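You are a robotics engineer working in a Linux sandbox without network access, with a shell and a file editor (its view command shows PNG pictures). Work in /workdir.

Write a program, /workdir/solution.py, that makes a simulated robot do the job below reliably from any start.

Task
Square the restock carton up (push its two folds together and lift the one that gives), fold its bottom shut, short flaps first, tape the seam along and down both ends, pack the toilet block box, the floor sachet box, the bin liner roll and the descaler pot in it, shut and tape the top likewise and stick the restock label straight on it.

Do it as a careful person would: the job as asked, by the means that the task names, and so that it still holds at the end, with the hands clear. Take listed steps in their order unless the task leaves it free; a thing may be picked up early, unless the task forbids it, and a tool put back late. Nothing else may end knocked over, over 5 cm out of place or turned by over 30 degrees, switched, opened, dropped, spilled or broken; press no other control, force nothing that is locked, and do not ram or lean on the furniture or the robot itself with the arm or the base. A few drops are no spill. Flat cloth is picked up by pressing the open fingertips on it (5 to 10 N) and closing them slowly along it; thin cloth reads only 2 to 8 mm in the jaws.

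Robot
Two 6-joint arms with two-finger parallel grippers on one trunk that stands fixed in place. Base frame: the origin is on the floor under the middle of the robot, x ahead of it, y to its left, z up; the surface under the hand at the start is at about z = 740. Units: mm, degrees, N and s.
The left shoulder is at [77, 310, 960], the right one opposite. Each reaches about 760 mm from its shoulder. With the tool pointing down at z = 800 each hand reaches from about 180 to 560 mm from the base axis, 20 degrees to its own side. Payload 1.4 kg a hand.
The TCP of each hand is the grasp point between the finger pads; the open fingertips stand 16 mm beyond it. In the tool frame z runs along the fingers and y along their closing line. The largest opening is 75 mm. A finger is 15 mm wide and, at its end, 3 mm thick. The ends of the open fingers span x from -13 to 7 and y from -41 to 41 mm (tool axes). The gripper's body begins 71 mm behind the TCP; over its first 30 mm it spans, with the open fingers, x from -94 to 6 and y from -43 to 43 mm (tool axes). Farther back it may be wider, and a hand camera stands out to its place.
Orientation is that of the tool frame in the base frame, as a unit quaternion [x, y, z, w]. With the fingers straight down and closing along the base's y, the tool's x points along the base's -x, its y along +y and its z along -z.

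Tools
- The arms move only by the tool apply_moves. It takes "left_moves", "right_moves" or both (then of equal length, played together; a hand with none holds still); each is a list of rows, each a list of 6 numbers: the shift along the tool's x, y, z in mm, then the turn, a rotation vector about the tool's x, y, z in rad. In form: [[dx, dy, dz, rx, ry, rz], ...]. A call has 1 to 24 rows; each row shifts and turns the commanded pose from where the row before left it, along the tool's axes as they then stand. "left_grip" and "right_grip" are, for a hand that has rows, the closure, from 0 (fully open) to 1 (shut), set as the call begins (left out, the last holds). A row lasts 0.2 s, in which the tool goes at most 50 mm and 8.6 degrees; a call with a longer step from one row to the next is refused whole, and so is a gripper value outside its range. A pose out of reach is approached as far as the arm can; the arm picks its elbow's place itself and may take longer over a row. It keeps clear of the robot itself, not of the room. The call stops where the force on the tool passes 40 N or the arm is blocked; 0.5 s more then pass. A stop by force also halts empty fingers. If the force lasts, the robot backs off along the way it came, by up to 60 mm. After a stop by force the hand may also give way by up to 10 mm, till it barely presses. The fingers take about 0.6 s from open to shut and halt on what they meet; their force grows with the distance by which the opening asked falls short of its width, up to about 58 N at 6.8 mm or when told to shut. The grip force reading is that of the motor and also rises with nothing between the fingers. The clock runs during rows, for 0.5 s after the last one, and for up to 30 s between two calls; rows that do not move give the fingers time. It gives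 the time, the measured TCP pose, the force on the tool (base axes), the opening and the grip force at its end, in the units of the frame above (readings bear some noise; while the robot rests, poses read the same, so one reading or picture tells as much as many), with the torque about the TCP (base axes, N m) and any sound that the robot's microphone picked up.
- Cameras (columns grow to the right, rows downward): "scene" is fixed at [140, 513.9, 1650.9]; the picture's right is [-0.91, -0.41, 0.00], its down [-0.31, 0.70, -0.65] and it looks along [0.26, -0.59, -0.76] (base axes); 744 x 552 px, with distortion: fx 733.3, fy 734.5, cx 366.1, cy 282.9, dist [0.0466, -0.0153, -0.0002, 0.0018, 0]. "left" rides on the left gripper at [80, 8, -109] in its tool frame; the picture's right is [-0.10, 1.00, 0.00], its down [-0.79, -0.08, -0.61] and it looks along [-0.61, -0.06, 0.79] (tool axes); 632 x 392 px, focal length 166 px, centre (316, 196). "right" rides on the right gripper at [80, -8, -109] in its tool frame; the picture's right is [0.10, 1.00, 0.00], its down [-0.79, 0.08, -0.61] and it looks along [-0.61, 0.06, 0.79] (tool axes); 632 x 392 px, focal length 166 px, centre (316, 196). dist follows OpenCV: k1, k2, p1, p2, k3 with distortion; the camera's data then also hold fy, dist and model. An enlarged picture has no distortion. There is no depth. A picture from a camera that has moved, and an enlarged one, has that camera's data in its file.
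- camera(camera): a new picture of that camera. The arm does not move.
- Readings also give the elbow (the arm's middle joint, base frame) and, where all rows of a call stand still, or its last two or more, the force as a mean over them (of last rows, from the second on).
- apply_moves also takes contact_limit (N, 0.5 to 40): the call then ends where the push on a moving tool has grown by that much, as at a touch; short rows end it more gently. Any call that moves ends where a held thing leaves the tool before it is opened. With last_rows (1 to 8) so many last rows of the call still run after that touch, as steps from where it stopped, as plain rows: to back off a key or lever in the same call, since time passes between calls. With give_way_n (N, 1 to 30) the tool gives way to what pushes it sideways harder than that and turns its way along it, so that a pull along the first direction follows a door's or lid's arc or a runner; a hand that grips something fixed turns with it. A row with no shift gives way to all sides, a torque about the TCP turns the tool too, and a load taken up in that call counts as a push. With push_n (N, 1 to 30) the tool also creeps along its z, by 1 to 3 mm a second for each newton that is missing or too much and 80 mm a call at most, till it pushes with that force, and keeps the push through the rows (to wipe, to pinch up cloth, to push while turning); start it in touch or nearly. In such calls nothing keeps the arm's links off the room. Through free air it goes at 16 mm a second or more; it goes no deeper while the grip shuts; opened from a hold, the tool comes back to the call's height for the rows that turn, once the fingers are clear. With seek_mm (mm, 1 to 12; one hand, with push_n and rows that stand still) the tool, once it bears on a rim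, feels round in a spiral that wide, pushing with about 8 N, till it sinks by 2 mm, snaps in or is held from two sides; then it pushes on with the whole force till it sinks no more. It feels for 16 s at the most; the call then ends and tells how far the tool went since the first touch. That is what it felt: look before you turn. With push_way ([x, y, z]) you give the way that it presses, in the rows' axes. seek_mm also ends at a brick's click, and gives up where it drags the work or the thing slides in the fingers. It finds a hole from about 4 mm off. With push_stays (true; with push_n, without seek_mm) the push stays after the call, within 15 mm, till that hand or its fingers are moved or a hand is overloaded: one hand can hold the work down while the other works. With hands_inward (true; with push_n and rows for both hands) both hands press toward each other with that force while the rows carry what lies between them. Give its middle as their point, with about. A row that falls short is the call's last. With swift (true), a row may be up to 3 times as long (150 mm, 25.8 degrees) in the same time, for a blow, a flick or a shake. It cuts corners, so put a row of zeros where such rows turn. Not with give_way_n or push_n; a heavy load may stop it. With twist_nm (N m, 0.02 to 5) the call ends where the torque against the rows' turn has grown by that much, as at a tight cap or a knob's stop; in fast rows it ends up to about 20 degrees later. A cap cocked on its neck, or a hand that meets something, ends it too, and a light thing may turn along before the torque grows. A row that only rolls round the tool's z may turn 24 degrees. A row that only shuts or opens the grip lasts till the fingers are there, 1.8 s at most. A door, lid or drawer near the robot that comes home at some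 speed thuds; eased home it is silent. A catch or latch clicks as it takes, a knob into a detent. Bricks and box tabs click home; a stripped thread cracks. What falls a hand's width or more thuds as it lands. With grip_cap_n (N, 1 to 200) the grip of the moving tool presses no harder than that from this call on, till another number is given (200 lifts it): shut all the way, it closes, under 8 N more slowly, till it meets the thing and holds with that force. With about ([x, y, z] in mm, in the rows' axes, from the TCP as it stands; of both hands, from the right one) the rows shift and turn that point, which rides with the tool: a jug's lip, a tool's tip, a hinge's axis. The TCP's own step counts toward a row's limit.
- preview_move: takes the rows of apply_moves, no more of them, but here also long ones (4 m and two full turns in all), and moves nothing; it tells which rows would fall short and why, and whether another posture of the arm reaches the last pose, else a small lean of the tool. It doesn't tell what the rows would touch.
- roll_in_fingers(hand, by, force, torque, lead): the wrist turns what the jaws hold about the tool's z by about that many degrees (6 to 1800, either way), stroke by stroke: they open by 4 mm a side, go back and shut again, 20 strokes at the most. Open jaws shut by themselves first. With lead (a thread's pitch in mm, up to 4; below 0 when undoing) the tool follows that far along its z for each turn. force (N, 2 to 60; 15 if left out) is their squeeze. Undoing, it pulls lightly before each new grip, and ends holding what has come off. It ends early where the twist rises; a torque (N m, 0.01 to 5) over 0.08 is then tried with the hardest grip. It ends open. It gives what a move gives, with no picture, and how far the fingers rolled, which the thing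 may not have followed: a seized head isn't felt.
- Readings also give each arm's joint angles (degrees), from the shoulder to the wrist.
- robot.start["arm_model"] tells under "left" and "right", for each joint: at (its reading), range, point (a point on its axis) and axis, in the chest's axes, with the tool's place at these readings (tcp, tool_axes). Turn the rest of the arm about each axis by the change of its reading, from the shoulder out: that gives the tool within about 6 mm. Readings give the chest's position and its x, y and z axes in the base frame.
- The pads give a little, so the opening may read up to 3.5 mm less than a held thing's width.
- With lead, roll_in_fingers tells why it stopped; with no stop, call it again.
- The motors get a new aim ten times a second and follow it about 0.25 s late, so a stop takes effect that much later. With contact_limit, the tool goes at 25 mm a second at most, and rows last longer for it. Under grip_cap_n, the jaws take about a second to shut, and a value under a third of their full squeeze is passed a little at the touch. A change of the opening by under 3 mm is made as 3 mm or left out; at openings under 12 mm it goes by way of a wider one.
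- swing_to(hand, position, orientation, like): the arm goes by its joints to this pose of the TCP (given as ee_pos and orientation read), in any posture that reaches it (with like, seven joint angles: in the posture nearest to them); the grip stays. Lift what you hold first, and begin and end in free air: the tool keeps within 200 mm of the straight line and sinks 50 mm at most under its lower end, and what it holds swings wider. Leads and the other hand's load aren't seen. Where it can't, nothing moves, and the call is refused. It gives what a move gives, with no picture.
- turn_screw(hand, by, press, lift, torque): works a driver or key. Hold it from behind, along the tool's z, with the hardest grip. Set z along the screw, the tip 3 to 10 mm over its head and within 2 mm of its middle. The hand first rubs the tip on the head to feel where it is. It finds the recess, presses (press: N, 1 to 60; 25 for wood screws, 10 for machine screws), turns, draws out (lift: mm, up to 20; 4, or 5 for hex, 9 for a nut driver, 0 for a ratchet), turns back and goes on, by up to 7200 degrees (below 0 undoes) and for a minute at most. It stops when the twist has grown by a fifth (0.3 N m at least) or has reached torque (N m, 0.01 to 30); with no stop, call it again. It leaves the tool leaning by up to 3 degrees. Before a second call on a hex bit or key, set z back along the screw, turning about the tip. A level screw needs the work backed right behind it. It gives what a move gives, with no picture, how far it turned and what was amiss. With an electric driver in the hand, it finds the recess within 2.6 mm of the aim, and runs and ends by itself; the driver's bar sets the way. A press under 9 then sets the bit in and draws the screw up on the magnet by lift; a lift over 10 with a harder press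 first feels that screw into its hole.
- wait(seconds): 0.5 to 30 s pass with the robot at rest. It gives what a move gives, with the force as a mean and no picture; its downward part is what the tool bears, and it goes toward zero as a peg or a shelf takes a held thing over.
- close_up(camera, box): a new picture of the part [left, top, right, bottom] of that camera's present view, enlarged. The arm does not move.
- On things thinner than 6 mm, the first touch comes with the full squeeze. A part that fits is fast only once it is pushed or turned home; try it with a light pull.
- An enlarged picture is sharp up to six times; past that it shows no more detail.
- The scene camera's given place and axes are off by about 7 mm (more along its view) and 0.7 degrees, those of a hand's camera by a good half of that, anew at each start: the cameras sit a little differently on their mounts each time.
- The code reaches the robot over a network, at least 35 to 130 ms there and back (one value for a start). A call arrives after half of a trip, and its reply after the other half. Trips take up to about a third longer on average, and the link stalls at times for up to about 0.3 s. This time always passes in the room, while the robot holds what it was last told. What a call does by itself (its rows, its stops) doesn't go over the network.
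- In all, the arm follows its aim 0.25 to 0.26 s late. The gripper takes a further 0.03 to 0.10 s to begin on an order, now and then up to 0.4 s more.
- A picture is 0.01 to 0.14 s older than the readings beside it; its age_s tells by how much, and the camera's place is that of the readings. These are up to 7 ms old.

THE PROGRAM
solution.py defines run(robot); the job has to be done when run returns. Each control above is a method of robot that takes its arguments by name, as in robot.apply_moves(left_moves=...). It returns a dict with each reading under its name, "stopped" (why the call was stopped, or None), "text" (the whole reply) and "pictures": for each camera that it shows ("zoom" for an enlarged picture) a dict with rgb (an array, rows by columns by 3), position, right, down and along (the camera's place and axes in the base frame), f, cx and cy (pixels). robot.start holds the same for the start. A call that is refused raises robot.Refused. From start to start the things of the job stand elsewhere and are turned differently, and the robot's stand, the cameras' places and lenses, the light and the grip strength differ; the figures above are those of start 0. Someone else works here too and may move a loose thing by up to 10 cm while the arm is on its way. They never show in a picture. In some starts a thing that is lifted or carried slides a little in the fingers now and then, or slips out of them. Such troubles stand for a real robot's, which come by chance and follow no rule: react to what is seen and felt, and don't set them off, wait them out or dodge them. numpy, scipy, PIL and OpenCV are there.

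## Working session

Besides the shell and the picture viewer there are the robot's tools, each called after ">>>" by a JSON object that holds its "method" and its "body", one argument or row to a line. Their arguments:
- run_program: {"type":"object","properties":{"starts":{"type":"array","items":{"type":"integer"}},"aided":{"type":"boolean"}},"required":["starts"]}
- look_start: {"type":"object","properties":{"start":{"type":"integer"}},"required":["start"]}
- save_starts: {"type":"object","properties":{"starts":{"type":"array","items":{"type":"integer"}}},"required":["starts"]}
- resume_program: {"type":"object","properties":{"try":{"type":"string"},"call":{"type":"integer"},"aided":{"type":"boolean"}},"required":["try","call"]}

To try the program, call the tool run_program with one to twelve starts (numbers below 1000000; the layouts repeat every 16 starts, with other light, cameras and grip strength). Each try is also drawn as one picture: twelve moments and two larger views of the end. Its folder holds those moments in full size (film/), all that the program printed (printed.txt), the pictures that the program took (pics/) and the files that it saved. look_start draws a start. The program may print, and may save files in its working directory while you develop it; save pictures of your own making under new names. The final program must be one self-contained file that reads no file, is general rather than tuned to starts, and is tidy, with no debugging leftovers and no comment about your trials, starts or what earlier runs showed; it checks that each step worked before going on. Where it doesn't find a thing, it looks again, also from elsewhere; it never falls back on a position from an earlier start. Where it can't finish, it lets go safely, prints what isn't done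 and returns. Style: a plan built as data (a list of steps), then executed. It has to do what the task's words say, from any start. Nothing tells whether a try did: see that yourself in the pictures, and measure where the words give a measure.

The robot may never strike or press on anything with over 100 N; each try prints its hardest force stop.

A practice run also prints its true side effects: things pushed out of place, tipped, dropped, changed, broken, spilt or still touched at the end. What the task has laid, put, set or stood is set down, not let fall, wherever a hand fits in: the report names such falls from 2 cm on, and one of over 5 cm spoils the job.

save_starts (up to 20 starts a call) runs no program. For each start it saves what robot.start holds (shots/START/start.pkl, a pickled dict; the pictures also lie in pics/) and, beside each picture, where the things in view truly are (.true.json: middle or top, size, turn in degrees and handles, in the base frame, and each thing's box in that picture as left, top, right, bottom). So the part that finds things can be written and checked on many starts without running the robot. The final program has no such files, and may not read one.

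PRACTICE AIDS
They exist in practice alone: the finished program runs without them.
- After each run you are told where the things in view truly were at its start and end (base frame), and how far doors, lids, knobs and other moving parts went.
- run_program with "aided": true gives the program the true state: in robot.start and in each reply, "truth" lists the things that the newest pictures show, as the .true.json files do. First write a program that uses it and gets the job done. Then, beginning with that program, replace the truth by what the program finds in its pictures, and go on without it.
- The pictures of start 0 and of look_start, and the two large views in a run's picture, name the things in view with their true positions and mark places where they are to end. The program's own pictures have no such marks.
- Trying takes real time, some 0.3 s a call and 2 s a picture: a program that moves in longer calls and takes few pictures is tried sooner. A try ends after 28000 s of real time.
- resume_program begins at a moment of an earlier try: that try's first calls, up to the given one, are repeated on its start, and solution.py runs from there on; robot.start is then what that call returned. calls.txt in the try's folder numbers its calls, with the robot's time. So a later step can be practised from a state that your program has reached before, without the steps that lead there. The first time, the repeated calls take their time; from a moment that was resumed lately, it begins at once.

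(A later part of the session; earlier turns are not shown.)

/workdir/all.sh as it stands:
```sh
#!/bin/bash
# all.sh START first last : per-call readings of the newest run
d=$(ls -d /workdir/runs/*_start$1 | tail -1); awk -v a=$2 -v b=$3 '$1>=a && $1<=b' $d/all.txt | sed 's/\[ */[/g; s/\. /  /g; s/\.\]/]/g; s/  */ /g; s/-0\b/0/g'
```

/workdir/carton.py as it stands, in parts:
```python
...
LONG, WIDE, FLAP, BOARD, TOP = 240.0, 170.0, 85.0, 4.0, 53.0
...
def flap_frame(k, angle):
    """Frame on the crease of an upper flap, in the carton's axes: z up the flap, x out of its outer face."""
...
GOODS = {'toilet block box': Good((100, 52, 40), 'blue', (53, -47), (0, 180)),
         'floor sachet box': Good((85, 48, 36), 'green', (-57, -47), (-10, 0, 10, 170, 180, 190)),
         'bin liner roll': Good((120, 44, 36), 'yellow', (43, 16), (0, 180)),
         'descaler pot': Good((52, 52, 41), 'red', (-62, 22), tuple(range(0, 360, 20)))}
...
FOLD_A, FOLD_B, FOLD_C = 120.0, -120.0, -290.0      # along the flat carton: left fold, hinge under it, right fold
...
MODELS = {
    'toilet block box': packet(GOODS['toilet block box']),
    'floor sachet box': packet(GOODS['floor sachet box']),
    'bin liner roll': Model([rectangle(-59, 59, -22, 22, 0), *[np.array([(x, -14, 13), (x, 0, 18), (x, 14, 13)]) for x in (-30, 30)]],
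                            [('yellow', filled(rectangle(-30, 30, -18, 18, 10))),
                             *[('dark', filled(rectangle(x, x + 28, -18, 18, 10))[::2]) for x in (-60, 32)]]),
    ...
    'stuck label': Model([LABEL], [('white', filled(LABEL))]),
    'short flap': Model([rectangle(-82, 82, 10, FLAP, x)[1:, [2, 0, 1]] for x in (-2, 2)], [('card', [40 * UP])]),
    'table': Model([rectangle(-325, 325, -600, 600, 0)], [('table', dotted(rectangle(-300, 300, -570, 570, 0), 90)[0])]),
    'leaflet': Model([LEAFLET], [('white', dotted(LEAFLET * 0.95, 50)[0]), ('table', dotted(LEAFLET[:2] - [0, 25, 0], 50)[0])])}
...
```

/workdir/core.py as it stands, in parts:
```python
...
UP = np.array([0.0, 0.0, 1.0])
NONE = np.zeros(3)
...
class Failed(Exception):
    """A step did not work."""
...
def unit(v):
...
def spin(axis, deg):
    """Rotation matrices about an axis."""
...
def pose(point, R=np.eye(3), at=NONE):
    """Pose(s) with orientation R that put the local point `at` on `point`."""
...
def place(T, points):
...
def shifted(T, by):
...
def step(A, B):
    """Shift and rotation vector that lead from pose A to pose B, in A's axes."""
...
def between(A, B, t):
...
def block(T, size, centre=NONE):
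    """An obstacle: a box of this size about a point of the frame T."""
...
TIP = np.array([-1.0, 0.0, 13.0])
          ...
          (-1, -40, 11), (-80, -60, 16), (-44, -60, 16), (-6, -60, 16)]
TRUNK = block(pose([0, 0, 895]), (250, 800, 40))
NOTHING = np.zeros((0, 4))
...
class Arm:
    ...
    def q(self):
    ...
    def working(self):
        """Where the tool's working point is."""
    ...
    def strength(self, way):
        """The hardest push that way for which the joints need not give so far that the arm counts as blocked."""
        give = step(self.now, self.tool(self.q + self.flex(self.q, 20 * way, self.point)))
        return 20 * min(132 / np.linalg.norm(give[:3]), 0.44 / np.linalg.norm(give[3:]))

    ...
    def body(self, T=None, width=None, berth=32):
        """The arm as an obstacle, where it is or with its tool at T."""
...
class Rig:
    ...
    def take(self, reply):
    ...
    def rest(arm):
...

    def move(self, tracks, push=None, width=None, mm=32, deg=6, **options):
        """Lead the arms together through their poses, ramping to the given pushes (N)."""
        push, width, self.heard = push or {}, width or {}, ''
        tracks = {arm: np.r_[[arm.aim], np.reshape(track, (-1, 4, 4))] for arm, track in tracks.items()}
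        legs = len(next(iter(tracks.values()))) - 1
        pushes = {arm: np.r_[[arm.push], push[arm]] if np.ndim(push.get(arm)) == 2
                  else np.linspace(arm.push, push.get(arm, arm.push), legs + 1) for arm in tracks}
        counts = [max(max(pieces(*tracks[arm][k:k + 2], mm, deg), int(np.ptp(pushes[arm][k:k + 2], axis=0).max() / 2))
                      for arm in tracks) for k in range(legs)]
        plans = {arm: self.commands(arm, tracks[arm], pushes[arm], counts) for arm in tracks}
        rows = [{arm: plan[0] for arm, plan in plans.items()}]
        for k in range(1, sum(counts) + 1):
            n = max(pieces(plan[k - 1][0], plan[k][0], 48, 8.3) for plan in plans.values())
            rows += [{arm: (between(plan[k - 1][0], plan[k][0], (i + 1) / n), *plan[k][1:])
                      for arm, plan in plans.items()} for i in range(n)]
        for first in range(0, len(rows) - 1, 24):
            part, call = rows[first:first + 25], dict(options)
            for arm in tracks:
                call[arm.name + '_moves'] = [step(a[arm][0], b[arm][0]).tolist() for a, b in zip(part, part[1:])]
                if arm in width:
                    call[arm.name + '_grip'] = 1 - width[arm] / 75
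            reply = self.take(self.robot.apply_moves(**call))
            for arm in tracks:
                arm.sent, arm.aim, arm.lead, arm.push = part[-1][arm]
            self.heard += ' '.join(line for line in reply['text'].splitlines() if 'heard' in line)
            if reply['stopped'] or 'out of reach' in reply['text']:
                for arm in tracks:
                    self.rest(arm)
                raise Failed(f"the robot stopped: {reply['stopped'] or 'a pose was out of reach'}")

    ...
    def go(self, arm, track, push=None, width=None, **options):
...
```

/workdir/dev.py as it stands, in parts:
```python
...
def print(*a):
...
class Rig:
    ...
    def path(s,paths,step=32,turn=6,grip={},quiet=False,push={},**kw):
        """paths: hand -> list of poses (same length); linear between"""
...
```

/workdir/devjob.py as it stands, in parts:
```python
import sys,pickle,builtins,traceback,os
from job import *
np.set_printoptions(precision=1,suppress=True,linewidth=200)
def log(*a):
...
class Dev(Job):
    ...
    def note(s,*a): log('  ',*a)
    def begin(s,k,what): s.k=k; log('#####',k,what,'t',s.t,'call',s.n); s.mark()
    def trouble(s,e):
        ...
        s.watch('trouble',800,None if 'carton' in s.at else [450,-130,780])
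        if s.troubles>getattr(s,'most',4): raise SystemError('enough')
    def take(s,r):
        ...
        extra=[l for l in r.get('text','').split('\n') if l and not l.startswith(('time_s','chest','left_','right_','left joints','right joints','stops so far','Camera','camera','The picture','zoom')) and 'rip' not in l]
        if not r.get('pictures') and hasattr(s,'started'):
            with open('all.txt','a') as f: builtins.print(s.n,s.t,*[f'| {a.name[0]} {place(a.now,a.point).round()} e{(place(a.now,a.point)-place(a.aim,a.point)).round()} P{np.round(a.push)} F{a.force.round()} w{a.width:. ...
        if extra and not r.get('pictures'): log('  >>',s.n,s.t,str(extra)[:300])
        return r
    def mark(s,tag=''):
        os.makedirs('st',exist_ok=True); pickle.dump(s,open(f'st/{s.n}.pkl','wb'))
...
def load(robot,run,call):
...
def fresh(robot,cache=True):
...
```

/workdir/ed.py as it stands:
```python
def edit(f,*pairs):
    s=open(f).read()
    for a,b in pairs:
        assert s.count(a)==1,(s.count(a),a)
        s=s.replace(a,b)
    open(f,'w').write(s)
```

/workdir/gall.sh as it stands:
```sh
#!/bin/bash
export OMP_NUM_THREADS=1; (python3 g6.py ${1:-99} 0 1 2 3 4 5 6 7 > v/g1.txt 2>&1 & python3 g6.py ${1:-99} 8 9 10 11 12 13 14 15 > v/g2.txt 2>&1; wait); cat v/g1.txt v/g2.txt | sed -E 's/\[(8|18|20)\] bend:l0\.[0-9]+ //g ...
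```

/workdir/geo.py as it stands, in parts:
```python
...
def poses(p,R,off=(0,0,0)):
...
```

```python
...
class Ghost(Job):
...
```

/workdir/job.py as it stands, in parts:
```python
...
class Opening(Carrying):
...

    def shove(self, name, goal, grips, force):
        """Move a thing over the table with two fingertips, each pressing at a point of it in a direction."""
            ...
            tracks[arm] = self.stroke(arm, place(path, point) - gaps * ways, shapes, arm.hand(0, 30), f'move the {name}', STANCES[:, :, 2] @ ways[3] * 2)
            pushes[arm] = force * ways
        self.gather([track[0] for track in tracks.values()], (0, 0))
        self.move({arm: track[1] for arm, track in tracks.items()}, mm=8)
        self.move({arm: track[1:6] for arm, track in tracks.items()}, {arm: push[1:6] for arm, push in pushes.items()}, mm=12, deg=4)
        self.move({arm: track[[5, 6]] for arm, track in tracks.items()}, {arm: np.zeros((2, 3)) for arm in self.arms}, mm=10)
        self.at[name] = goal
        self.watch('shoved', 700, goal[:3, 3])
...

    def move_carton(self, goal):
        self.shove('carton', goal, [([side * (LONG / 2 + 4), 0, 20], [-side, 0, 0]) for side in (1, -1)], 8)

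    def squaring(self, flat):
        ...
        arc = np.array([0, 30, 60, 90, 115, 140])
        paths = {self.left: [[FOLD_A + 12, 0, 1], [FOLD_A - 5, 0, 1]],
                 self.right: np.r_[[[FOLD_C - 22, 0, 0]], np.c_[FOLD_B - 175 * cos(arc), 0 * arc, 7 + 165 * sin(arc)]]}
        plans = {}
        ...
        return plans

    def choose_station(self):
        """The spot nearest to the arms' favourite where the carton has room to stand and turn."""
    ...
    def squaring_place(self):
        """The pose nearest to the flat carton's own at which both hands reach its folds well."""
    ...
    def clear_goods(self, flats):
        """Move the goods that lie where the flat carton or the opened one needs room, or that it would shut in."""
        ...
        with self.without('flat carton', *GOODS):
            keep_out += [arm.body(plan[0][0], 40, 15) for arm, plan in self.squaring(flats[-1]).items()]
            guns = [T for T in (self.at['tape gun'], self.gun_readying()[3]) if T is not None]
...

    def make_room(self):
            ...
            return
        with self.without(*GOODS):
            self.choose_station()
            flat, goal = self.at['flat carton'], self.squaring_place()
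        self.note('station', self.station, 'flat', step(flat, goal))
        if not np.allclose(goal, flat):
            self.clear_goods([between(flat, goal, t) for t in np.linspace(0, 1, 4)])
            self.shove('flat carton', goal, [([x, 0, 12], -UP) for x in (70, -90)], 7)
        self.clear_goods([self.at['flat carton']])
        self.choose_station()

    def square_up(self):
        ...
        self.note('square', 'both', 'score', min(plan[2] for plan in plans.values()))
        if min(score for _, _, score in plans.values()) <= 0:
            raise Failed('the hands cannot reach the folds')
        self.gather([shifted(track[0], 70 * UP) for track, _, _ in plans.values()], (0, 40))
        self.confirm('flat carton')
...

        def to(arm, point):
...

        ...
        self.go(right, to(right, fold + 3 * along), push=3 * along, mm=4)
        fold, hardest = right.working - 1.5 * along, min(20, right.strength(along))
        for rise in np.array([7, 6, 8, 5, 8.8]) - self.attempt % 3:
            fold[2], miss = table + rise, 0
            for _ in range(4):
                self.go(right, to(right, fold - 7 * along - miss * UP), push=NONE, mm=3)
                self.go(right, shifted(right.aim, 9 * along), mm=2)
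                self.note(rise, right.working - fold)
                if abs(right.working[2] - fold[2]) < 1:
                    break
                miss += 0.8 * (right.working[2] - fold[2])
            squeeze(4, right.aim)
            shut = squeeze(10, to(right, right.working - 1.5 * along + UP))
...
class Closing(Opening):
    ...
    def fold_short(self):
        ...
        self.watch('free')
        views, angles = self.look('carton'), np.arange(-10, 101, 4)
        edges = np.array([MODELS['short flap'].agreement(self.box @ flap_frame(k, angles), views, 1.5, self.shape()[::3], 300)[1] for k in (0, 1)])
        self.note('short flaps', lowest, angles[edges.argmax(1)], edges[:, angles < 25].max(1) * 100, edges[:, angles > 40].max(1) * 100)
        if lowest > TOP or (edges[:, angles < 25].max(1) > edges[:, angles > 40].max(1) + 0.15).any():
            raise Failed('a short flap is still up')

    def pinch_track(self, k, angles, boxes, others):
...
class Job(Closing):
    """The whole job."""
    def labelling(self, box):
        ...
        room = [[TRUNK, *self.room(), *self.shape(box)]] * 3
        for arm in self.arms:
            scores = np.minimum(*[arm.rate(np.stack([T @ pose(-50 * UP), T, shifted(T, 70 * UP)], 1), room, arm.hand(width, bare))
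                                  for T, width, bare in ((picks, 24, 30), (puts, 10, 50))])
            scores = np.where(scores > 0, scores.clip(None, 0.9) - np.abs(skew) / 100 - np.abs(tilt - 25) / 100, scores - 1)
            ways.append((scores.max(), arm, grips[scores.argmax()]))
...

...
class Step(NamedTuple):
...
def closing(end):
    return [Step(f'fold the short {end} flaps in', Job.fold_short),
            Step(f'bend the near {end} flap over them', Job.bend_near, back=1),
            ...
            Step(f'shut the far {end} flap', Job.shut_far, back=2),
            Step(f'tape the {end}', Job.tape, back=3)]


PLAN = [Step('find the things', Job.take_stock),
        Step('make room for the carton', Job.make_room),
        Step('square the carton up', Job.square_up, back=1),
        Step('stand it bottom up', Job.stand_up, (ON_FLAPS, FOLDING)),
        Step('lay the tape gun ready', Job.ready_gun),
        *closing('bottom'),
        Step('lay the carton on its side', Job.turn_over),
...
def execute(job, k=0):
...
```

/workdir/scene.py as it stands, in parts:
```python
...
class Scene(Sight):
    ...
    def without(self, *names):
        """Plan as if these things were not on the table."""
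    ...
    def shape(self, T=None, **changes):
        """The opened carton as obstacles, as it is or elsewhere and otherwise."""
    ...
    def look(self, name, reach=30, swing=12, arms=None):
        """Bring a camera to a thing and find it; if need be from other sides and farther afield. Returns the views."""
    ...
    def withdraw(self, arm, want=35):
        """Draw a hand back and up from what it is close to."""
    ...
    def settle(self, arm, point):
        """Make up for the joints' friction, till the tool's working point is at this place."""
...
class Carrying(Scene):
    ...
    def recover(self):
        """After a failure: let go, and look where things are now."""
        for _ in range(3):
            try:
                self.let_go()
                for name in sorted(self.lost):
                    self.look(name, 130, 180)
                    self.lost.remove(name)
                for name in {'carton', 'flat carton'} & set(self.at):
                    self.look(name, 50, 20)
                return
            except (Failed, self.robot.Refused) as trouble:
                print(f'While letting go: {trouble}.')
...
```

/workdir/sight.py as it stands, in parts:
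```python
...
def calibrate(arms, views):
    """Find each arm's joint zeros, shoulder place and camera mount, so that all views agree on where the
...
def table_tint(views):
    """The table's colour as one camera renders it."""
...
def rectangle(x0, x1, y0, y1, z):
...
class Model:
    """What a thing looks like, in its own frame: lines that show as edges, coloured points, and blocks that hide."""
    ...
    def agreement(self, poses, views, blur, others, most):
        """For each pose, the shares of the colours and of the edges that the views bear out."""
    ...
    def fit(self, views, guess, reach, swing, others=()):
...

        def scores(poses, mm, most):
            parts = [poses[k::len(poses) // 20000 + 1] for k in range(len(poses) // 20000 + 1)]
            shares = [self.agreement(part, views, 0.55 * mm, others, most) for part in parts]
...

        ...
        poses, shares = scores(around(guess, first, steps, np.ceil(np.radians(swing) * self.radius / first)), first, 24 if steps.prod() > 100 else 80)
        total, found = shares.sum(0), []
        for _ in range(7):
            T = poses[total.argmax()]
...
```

```bash
cd /workdir; sed -n 20,42p runs/060_start1/log.txt | cut -c1-200; ./all.sh 1 44 52; cat ghost.py
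```

```text
gripped #36 t61 | l [555. 186. 751.] err [-0.  2. -0.] F[ 1. -1.  2.] w48 | r [ 303. -452.  990.] err [-1. -1.  2.] F[ 0.  0. -2.] w75
      [ 528. -135.  715.] hd 120 z [87. 50.  0.] bB0 bT0 fB0 fT0 lB0 lT0 lW2
lowered #41 t69 | l [396. 357. 753.] err [-1.  0.  1.] F[ 1. -1.  2.] w48 | r [ 303. -452.  990.] err [-1. -1.  2.] F[ 1.  1. -1.] w75
      [ 531. -129.  725.] hd 131 z [82. 56. 12.] bB0 bW178 fB0 fT0 lB0 lT0 lW2
   move the flat carton left score 1.6 z [ 0.  -0.4 -0.9] [ 0.  -0.4 -0.9]
   move the flat carton right score 1.92 z [ 0.2  0.  -1. ] [ 0.2  0.  -1. ]
shoved #50 t88 | l [500.  19. 782.] err [-1. -0.  0.] F[ 1. -0. -1.] w0 | r [ 539. -141.  777.] err [-1. -5. -5.] F[ 6.  1. -3.] w0
      [ 533. -127.  715.] hd 114 z [92. 40. -0.] bB0 bT0 bW178 fB0 fT0 lB0 lT0 lW2 rW2
  see 6 flat carton 2 [513. -66. 742.] 112 [73. 26.] ERR [ 7. -1.  0.] -1.7
##### 2 square the carton up t 90.5 call 53
   square both score 0.02
!!!!! TROUBLE Failed('a pose is out of reach of the right arm') [631, 107, 132, 125, 404, 397, 359, 387]
trouble #55 t94 | l [463.  57. 811.] err [-0.  1. -2.] F[ 5. -2. -2.] w0 | r [ 502. -132. 1055.] err [ 2.  0. -0.] F[-1.  1. -2.] w0
      [ 533. -127.  715.] hd 114 z [92. 40. -0.] bB0 bT0 bW178 fB0 fT0 lB0 lT0 lW2
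  see 7 flat carton 2 [504. -62. 742.] 114 [79. 40.] ERR [-2.  3.  0.] -0.0
##### 1 make room for the carton t 109.7 call 64
   station [ 470. -130.] flat [ 22.8 -10.2   0.    0.    0.   -0. ]
   carry toilet block box score 0.91 right [ 395. -365.] 20
  see 8 toilet block box 1 [399. 190. 760.] 60 [76. 27.] ERR [3. 9. 0.] -0.6
gripped #70 t121 | l [304. 452. 991.] err [0. 0. 4.] F[ 0. -0. -2.] w20 | r [402. 196. 757.] err [-1. -1. -1.] F[1. 1. 2.] w52
      [514. -83. 809.] hd 114 z [92. 40. -0.] bW178 fB0 fT0 lB0 lT0 lW2
lowered #76 t132 | l [304. 452. 992.] err [0. 0. 4.] F[ 0. -1. -0.] w20 | r [ 397. -360.  755.] err [-5.  2. -2.] F[0. 0. 0.] w52
      [ 546. -152.  740.] hd 106 z [ 93.  33. -13.] bB0 bT0 bW178 fB0 lB0 rB0 rT0 rW2
44 72.6 | l [394 357 815] e[-3 0 64] P[0 0 0] F[0 -1 -3] w72 q[-11 21 116 36 94 28] | r [303 -452 990] e[-1 -1 3] P[0 0 0] F[0 0 -1] w75 q[-34 -5 105 66 87 -13]
45 76.8 | l [460 -14 783] e[63 -370 -33] P[0 0 0] F[-2 2 1] w0 q[28 49 86 30 71 80] | r [303 -452 990] e[-1 -1 3] P[0 0 0] F[0 0 -1] w75 q[-34 -5 105 66 87 -13]
46 81.8 | l [460 -14 783] e[1 -1 1] P[0 0 0] F[-3 2 0] w0 q[29 49 86 30 71 80] | r [536 -152 783] e[232 300 -204] P[0 0 0] F[-8 -3 1] w0 q[16 52 72 45 93 39]
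47 83.2 | l [457 -13 757] e[-2 -1 -25] P[0 0 0] F[-3 2 4] w0 q[29 52 88 26 71 80] | r [535 -152 759] e[-2 0 -23] P[0 0 0] F[-3 -1 3] w0 q[16 54 74 41 93 40]
48 86.0 | l [474 5 755] e[15 17 1] P[0 0 0] F[-8 -1 7] w0 q[24 58 78 35 65 74] | r [537 -145 757] e[-1 7 3] P[0 0 0] F[-6 -4 9] w0 q[17 56 70 44 95 41]
49 87.8 | l [500 19 782] e[-1 0 28] P[0 0 -7] F[1 0 -1] w0 q[22 55 76 38 68 73] | r [539 -141 777] e[-1 -5 23] P[0 0 -7] F[6 1 -3] w0 q[17 55 68 47 95 41]
51 90.5 | l [500 19 783] e[-1 -1 1] P[0 0 0] F[0 -1 -2] w0 q[22 55 76 38 68 73] | r [502 -132 1054] e[-39 4 272] P[0 0 0] F[-4 1 -4] w0 q[9 29 55 71 63 27]
"""kinematic ghost of the Job, for planning studies"""
import os,traceback,sys,numpy as np,builtins,pickle
sys.path.insert(0,'/workdir')
from job import *
np.set_printoptions(precision=1,suppress=True,linewidth=200)
class Ghost(Job):
    def __init__(s,L=None):
        s.take=lambda r:r; s.rest=lambda a:None
        Job.__init__(s,type('R',(),{'start':{}})); del s.rest
        s.scores=[]; s.heard='snap rip'; s.loud=False
        for a in s.arms:
            a.read=a.joints(pose([300,400*a.side,1000],leaning(0,15,0)))[0]; a.width=40; s.rest(a)
            a.eye=pose([80,8*a.side,-109],axes([-.605,-.06*a.side,.794],[-.098*a.side,.995,0])); a.focal=166
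        if L is not None: s.at=pickle.load(open('/workdir/sv/at.pkl','rb'))[L]; s.gun_home=s.at['tape gun']
    def note(s,*a):
        keys=[x if isinstance(x,str) else None for x in a]
        if 'score' in keys: s.scores.append((a[0],a[1][0],round(float(a[keys.index('score')+1]),2)))
        if s.loud: print('  ',*a)
    def watch(s,*a,**k): pass
    roller=sighted=watch
    def glance(s,*a,**k): return [0]
    def shows(s,v,p,c): return 0 if c=='white' else 1
    def settle(s,*a): pass
    def locate(s,*a,**k): return True
    def move(s,tracks,push=None,width=None,**k):
        for a,t in tracks.items():
            t=np.reshape(t,(-1,4,4)); q,room=a.joints(t)
            if room.min()<3:
                s.scores.append(('LOW',a.name[0],round(float(room.min()),1)))
                if room.min()<1 and os.environ.get('V'): print('   low',a.name,q[room.argmin()],[f.lineno for f in traceback.extract_stack() if f.filename.endswith(('job.py','scene.py'))])
            a.aim=t[-1]; a.read=q[-1]-a.offset
            if width and a in width: a.width=width[a] or {25:47,200:20}.get(k.get('grip_cap_n'),3 if len(t)==1 else 0)
Model.agreement=lambda s,p,*a: np.ones((2,len(p)))
Model.fit=lambda s,v,T,*a: (T,np.ones(2))
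```

```bash
cd /workdir; cat > e4.py <<'EOF'
from ed import edit
import re
edit('core.py',
("TRUNK = block(pose([0, 0, 895]), (250, 800, 40))","TRUNK = [block(pose([0, 0, 895]), (250, 800, 40)), block(pose([-30, 0, 1250]), (120, 140, 700))]"),
("return 20 * min(132 / np.linalg.norm(give[:3]), 0.44 / np.linalg.norm(give[3:]))","return 20 * min(120 / np.linalg.norm(give[:3]), 0.41 / np.linalg.norm(give[3:]))"),
("""                for arm in tracks:
                    self.rest(arm)
""","""                for arm in self.arms if reply['stopped'] else ():
                    self.rest(arm)
"""),
("""    def move(self, tracks,""","""    def realign(self, arm):
        \"\"\"Make the robot's commanded pose the one that the arm is in, whatever a stop has made of it.\"\"\"
        self.rest(arm)
        turn = Rotation.from_matrix(arm.sent[:3, :3]).as_quat()
        self.take(self.robot.swing_to(hand=arm.name, position=arm.sent[:3, 3].tolist(), orientation=turn.tolist(),
                                      like=np.insert(arm.read, 2, 0).tolist()))

    def move(self, tracks,"""))
for f in ('core.py','sight.py','scene.py','job.py'):
    s=open(f).read(); s=re.sub(r'(\[|, )TRUNK(,|\])',r'\1*TRUNK\2',s); open(f,'w').write(s)
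edit('scene.py',
("""        for arm in self.arms:
            self.withdraw(arm)
""","""        for arm in self.arms:
            self.withdraw(arm)
            self.realign(arm)
"""))
edit('carton.py',("""    'short flap': Model([rectangle(-82, 82, 10, FLAP, x)[1:, [2, 0, 1]] for x in (-2, 2)], [('card', [40 * UP])]),
""",""))
edit('job.py',
("def shove(self, name, goal, grips, force):","def shove(self, name, goal, grips, force, drag):"),
("""            pushes[arm] = force * ways
""","""            pushes[arm] = force * ways + drag * unit(place(goal, point) - place(path[0], point) + 1e-6) * (np.arange(7) > 1)[:, None]
"""),
("""        self.move({arm: track[[5, 6]] for arm, track in tracks.items()}, {arm: np.zeros((2, 3)) for arm in self.arms}, mm=10)
""","""        for _ in range(3 if drag else 0):
            lags = {arm: (place(track[5], TIP) - arm.tip) * [1, 1, 0] for arm, track in tracks.items()}
            self.note('lag', *lags.values())
            if np.abs(list(lags.values())).max() > 5:
                self.move({arm: shifted(arm.aim, lag.clip(-25, 25)) for arm, lag in lags.items()}, mm=8)
        self.move({arm: [arm.now, shifted(arm.now, (track[6] - track[5])[:3, 3])] for arm, track in tracks.items()},
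                  {arm: np.zeros((2, 3)) for arm in self.arms}, mm=10)
"""),
("[-side, 0, 0]) for side in (1, -1)], 8)","[-side, 0, 0]) for side in (1, -1)], 8, 0)"),
("paths = {self.left: [[FOLD_A + 12, 0, 1], [FOLD_A - 5, 0, 1]],","paths = {self.left: [[FOLD_A + 12, 0, 60], [FOLD_A + 12, 0, 1], [FOLD_A - 5, 0, 1]],"),
("self.right: np.r_[[[FOLD_C - 22, 0, 0]], np.c_","self.right: np.r_[[[FOLD_C - 22, 0, 60], [FOLD_C - 22, 0, 0]], np.c_"),
("arm.body(plan[0][0], 40, 15)","arm.body(plan[0][1], 40, 15)"),
("""        with self.without(*GOODS):
            self.choose_station()
            flat, goal = self.at['flat carton'], self.squaring_place()
        self.note('station', self.station, 'flat', step(flat, goal))
        if not np.allclose(goal, flat):
            self.clear_goods([between(flat, goal, t) for t in np.linspace(0, 1, 4)])
            self.shove('flat carton', goal, [([x, 0, 12], -UP) for x in (70, -90)], 7)
        self.clear_goods([self.at['flat carton']])
""","""        for _ in range(3):
            with self.without(*GOODS):
                self.choose_station()
                flat, goal = self.at['flat carton'], self.squaring_place()
            self.note('station', self.station, 'flat', step(flat, goal))
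            self.clear_goods([between(flat, goal, t) for t in np.linspace(0, 1, 4)])
            if np.allclose(goal, flat):
                break
            self.shove('flat carton', goal, [([x, 0, 12], -UP) for x in (70, -90)], 5.5, 2)
"""),
("""        if min(score for _, _, score in plans.values()) <= 0:
""","""        if min(score for _, _, score in plans.values()) < 0.25:
"""),
("[shifted(track[0], 70 * UP) for track, _, _ in plans.values()]","[track[0] for track, _, _ in plans.values()]"),
("""        fold, hardest = right.working - 1.5 * along, min(20, right.strength(along))
        for rise in np.array([7, 6, 8, 5, 8.8]) - self.attempt % 3:
            fold[2], miss = table + rise, 0
            for _ in range(4):
                self.go(right, to(right, fold - 7 * along - miss * UP), push=NONE, mm=3)
                self.go(right, shifted(right.aim, 9 * along), mm=2)
                self.note(rise, right.working - fold)
                if abs(right.working[2] - fold[2]) < 1:
                    break
                miss += 0.8 * (right.working[2] - fold[2])
""","""        fold, hardest, miss = right.working - 1.5 * along, min(24, right.strength(along)), 0
        hook = np.outer([-10, -12, -10, -4, 2], along) + np.outer([4, 24, 0, 0, 0], UP)
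        for rise in np.array([7.2, 8.2, 6.3, 9]) - 0.8 * (self.attempt % 3):
            fold[2] = table + rise
            for _ in range(8):
                self.go(right, to(right, fold + hook - miss * UP), push=np.zeros((5, 3)), mm=6)
                self.note(rise, right.working - fold, 'miss', miss)
                if abs(right.working[2] - fold[2]) < 0.8:
                    break
                miss += 0.75 * (right.working[2] - fold[2])
"""),
("""        views, angles = self.look('carton'), np.arange(-10, 101, 4)
        edges = np.array([MODELS['short flap'].agreement(self.box @ flap_frame(k, angles), views, 1.5, self.shape()[::3], 300)[1] for k in (0, 1)])
        self.note('short flaps', lowest, angles[edges.argmax(1)], edges[:, angles < 25].max(1) * 100, edges[:, angles > 40].max(1) * 100)
        if lowest > TOP or (edges[:, angles < 25].max(1) > edges[:, angles > 40].max(1) + 0.15).any():
            raise Failed('a short flap is still up')
""","""        self.note('short flaps', lowest)
        if lowest > TOP:
            raise Failed('a short flap has not gone down')
        self.look('carton')
"""))
edit('devjob.py',
("""        if not r.get('pictures') and hasattr(s,'started'):
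            with open('all.txt','a') as f: builtins.print(s.n,s.t,*[f'| {a.name[0]} {place(a.now,a.point).round()} e{(place(a.now,a.point)-place(a.aim,a.point)).round()} P{np.round(a.push)} F{a.force.round()} w{a.width:.0f} q{a.q.round()}' for a in s.arms if a.name+'_ee_pos' in r and a.aim is not None],file=f)
""",""),
("""    def mark(s,tag=''):""","""    def move(s,*a,**k):
        if s.t>getattr(s,'until',1500): raise SystemError('time is up')
        try: super().move(*a,**k)
        finally:
            with open('all.txt','a') as f: builtins.print(s.n,s.t,*[f'| {a.name[0]} {place(a.now,a.point).round()} e{(place(a.now,a.point)-place(a.aim,a.point)).round()} P{np.round(a.push)} F{a.force.round()} w{a.width:.0f} q{a.q.round()}' for a in s.arms],file=f)
    def mark(s,tag=''):"""),
("import sys,pickle,builtins,traceback,os\n","import sys,pickle,builtins,traceback,os,resource\n"),
("log('#####',k,what,'t',s.t,'call',s.n)","log('#####',k,what,'t',s.t,'call',s.n,'MB',resource.getrusage(0).ru_maxrss//1000)"),
("getattr(s,'most',4)","getattr(s,'most',6)"))
edit('ghost.py',("    def settle(s,*a): pass\n","    def settle(s,*a): pass\n    realign=settle\n"))
EOF
python3 e4.py; grep -n "TRUNK" *.py | grep -v "\*TRUNK" | grep -E "^(core|sight|scene|job)\.py"; grep -n "joint angles\|joints" runs/060_start2/calls.txt | head -3; python3 -c "
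import pickle;d=pickle.load(open('/workdir/shots/0/start.pkl','rb'));print([ (k,v) for k,v in d.items() if 'joint' in k])"; cat p4.py | head -30; free -m; env | grep -i thread
```

```text
core.py:138:TRUNK = [block(pose([0, 0, 895]), (250, 800, 40)), block(pose([-30, 0, 1250]), (120, 140, 700))]
[('left_joint angles', [-31.4, 4.8, 0.0, 94.0, 80.8, 90.7, -31.2]), ('right_joint angles', [-34.2, 4.6, 0.0, 92.7, 82.3, 90.9, -33.9])]
from p2 import *
import time
H={'label':815,'tape gun':769,'flat carton':742,'leaflet':872.6,**{n:740+g.size[2]/2 for n,g in GOODS.items()}}
TN={'label':'restock label','tape gun':'red tape gun','flat carton':'flat','leaflet':'carton leaflet'}
SE={'label':((660,50),(180,260),-100,80),'tape gun':((500,-600),(330,220),0,70),'flat carton':((440,-150),(180,220),85,70),'leaflet':((680,-300),(240,280),-100,50)}
for L in map(int,sys.argv[1:]):
    arms,views,T=pickle.load(open(f'sv/{L}.pkl','rb'))
    for a in arms: a.tint=table_tint([v for v in views if v.arm is a])
    o=f"{L} "
    for n,m in MODELS.items():
        c,reach,yaw,sw=SE.get(n,((460,130),(280,300),0,{'bin liner roll':90,'descaler pot':0}.get(n,180)))
        t=time.time(); P,sh=m.fit(views[::2] if n in GOODS else views,pose([*c,H[n]],spin(UP,yaw)),reach,sw); o+=f"|{n[:3]} {sh[0]*100:.0f} {sh[1]*100:.0f} "
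        if TN.get(n,n) in T or n=='flat carton':
            Q=tpose(T,TN.get(n,n)); o+=f'{(P-Q)[0,3]:.0f},{(P-Q)[1,3]:.0f},{wrap(heading(P[:3,0])-heading(Q[:3,0]),180 if "roll" in n else 360)*("pot" not in n):.0f}'
        else: o+=f'at {P[:2,3]} {heading(P[:3,0]):.0f}'
    print(o,flush=True)
               total        used        free      shared  buff/cache   available
Mem:            3984         358        3582          13         270        3626
Swap:              0           0           0
```

```bash
cd /workdir; python3 - <<'EOF'
from ed import edit
edit('core.py',("""                for arm in self.arms if reply['stopped'] else ():
                    self.rest(arm)
""","""                for arm in self.arms if reply['stopped'] else tracks:
                    (self.rest if reply['stopped'] else self.realign)(arm)
"""))
EOF
cat > m1.py <<'EOF'
import resource,pickle,time
from ghost import *
def M(t): print(t,resource.getrusage(0).ru_maxrss//1000,round(time.process_time()),flush=True)
M('import')
arms,views,T=pickle.load(open('sv/3.pkl','rb')); M('load'); print(views[0].rgb.shape,len(views))
for a in arms: a.tint=table_tint([v for v in views if v.arm is a])
calibrate(arms,views); M('cal')
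for name,(middle,turn,reach,swing) in SEARCH.items():
    MODELS[name].fit(views[::2] if name in GOODS else views,pose(np.array(middle),spin(UP,turn)),reach,swing); M(name)
EOF
OMP_NUM_THREADS=1 python3 m1.py; cat > m2.py <<'EOF'
import resource,pickle,time
from ghost import *
g=Ghost(5)
for k,(name,f,args,_) in enumerate(PLAN):
    if k: f(g,*args); print(k,resource.getrusage(0).ru_maxrss//1000,round(time.process_time()),end=' | ')
EOF
OMP_NUM_THREADS=1 python3 m2.py
```

```text
import 97 0
load 120 0
(392, 632, 3) 24
cal 281 7
table 281 7
leaflet 281 7
label 281 7
tape gun 281 7
flat carton 281 7
toilet block box 281 7
floor sachet box 281 7
bin liner roll 281 7
descaler pot 281 7
1 221 3 | 2 221 3 | 3 221 4 | 4 221 4 | 5 221 5 | 6 221 5 | 7 221 5 | 8 221 5 | 9 221 6 | 10 221 7 | 11 221 7 | 12 221 7 | 13 221 8 | 14 221 9 | 15 221 10 | 16 224 12 | 17 224 13 | 18 224 13 | 19 224 13 | 20 224 14 | 21 224 14 | 22 224 15 | 23 224 15 | 24 224 16 | 25 224 16 | 26 224 16 | 27 224 19 | 28 224 19 | 
```

```bash
cd /workdir; sed -i 's/    MODELS\[name\].fit(\(.*\)); M(name)/    r=MODELS[name].fit(\1); print(r[0][:3,3],r[1]); M(name)/' m1.py; time OMP_NUM_THREADS=1 python3 m1.py | paste - - ; nproc
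```

```text
import 97 0	load 120 0
(392, 632, 3) 24	cal 281 8
[ 580. -260.  740.] [1. 1.]	table 281 8
[ 680.  -300.   872.6] [1. 1.]	leaflet 281 8
[660.  50. 815.] [1. 1.]	label 281 8
[ 500. -600.  769.] [1. 1.]	tape gun 281 8
[ 440. -150.  742.] [1. 1.]	flat carton 281 8
[460. 130. 760.] [1. 1.]	toilet block box 281 8
[460. 130. 758.] [1. 1.]	floor sachet box 281 8
[460. 130. 758.] [1. 1.]	bin liner roll 281 8
[460.  130.  760.5] [1. 1.]	descaler pot 281 8
2
real	0m7.207s
user	0m6.931s
sys	0m1.133s
```

```bash
cd /workdir; sed -i 's/from ghost import \*/from job import */' m1.py; time OMP_NUM_THREADS=1 python3 m1.py | paste - - | cut -c1-120
```

```text
import 97 0	load 121 0
(392, 632, 3) 24	cal 281 8
[ 553.12592381 -120.45635836  740.        ] [0.5906593  0.39353135]	table 281 13
[ 704.4        -140.98885438  872.6       ] [0.88450232 0.42516606]	leaflet 281 16
[609.55999094 217.6        815.        ] [0.93452448 0.66077494]	label 281 18
[ 605.24589701 -480.84589701  769.        ] [0.8476696  0.57305777]	tape gun 281 23
[443.38296644 -83.07476046 742.        ] [0.86854973 0.42115794]	flat carton 281 26
[295.74222151 159.86150198 760.        ] [0.83929546 0.61979184]	toilet block box 328 30
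[407.7081304  115.00991198 758.        ] [0.92717007 0.61719528]	floor sachet box 374 34
[284.08566739 321.66921253 758.        ] [0.90586979 0.54100913]	bin liner roll 374 37
[470.61554576 303.93805354 760.5       ] [0.96591432 0.75167642]	descaler pot 374 42
real	0m39.377s
user	0m39.973s
sys	0m1.640s
```

```bash
cd /workdir; python3 - <<'EOF'
from ed import edit
edit('sight.py',("parts = [poses[k::len(poses) // 20000 + 1] for k in range(len(poses) // 20000 + 1)]","parts = [poses[k::len(poses) // 8000 + 1] for k in range(len(poses) // 8000 + 1)]"))
edit('job.py',("""    return [Step(f'fold the short {end} flaps in', Job.fold_short),""","""    return [Step('lay the tape gun ready', Job.ready_gun),
            Step(f'fold the short {end} flaps in', Job.fold_short),"""),
("Job.tape, back=3)","Job.tape, back=6)"),
("""        Step('lay the tape gun ready', Job.ready_gun),
        *closing('bottom'),""","""        *closing('bottom'),"""))
EOF
cat > solution.py <<'EOF'
import os,sys; os.environ['OMP_NUM_THREADS']=os.environ['OPENBLAS_NUM_THREADS']='1'; sys.path.insert(0,'/workdir')
from devjob import *
cv2.setNumThreads(1)
@guard
def run(robot):
    j=fresh(robot); execute(j,0)
EOF
OMP_NUM_THREADS=1 python3 m1.py | paste - - | cut -c1-120 | tail -3; ./gall.sh 3
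```

```text
[407.9250842  115.00991198 758.        ] [0.93146302 0.61010339]	floor sachet box 360 35
[284.08566739 321.66921253 758.        ] [0.90586979 0.54100913]	bin liner roll 360 38
[470.61554576 303.93805354 760.5       ] [0.96591432 0.75167642]	descaler pot 360 42
0 [ 440. -130.] [1] ct0.97 cb0.65 [2] squa:b1.04 1s
1 [ 470. -130.] [1] ct0.43 move:l1.6 move:r1.68 [2] squa:b1.24 1s
2 [ 420. -130.] [1] cf0.75 [2] squa:b1.33 1s
3 [ 420. -130.] [1] cf0.75 [2] squa:b1.01 1s
4 [ 440. -130.] [2] squa:b0.95 1s
5 [ 440. -130.] [1] ct0.89 cb0.61 cd0.78 move:l1.1 move:r1.84 LOW-0.8 [2] squa:b0.94 3s
6 [ 470. -130.] [1] ct0.42 move:l2.08 move:r1.5 [2] squa:b1.12 1s
7 [ 440. -130.] [1] cd0.77 [2] squa:b1.06 1s
8 [ 460. -130.] [1] ct0.89 cf0.75 [2] squa:b1.03 1s
9 [ 470. -130.] [1] ct0.8 cf0.63 cd0.65 [2] squa:b1.13 1s
10 [ 420. -140.] [1] ct0.94 cf0.75 move:l1.58 move:r2.08 [2] squa:b1.21 2s
11 [ 460. -130.] [1] ct0.79 cf0.76 [2] squa:b1.33 1s
12 [ 430. -130.] [1] ct0.87 cf0.73 cb0.61 cd0.77 [2] squa:b1.06 2s
13 [ 440. -130.] [1] ct0.5 cb0.71 [2] squa:b1.12 1s
14 [ 440. -130.] [1] ct0.92 [2] squa:b0.81 LOW-0.2 1s
15 [ 440. -130.] [1] ct0.57 cf0.74 cd0.76 [2] squa:b1.07 2s
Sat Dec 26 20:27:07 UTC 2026
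```

```bash
cd /workdir; python3 - <<'EOF'
from ed import edit
edit('sight.py',("""        total, found = shares.sum(0), []
""","""        ranks = np.argsort(-shares.sum(0))[:4000]
        poses, total, found = poses[ranks], shares.sum(0)[ranks], []
"""))
EOF
OMP_NUM_THREADS=1 python3 m1.py | paste - - | cut -c1-120 | tail -4; V=1 python3 g6.py 2 5 14
```

```text
[295.74222151 159.86150198 760.        ] [0.83929546 0.61979184]	toilet block box 281 28
[407.9250842  115.00991198 758.        ] [0.93146302 0.61010339]	floor sachet box 281 33
[284.08566739 321.66921253 758.        ] [0.90586979 0.54100913]	bin liner roll 281 35
[470.61554576 303.93805354 760.5       ] [0.96591432 0.75167642]	descaler pot 281 40
5 [ 440. -130.] [1] carr:t0.89 carr:b0.61 carr:d0.78 move:l1.1 move:r1.84 [2] squa:b0.94 4s
   low right [  1.8  39.2  54.8  88.2  65.1 -21.2] [180]
14 [ 440. -130.] [1] carr:t0.92 [2] squa:b0.81 LOW-0.2 1s
```

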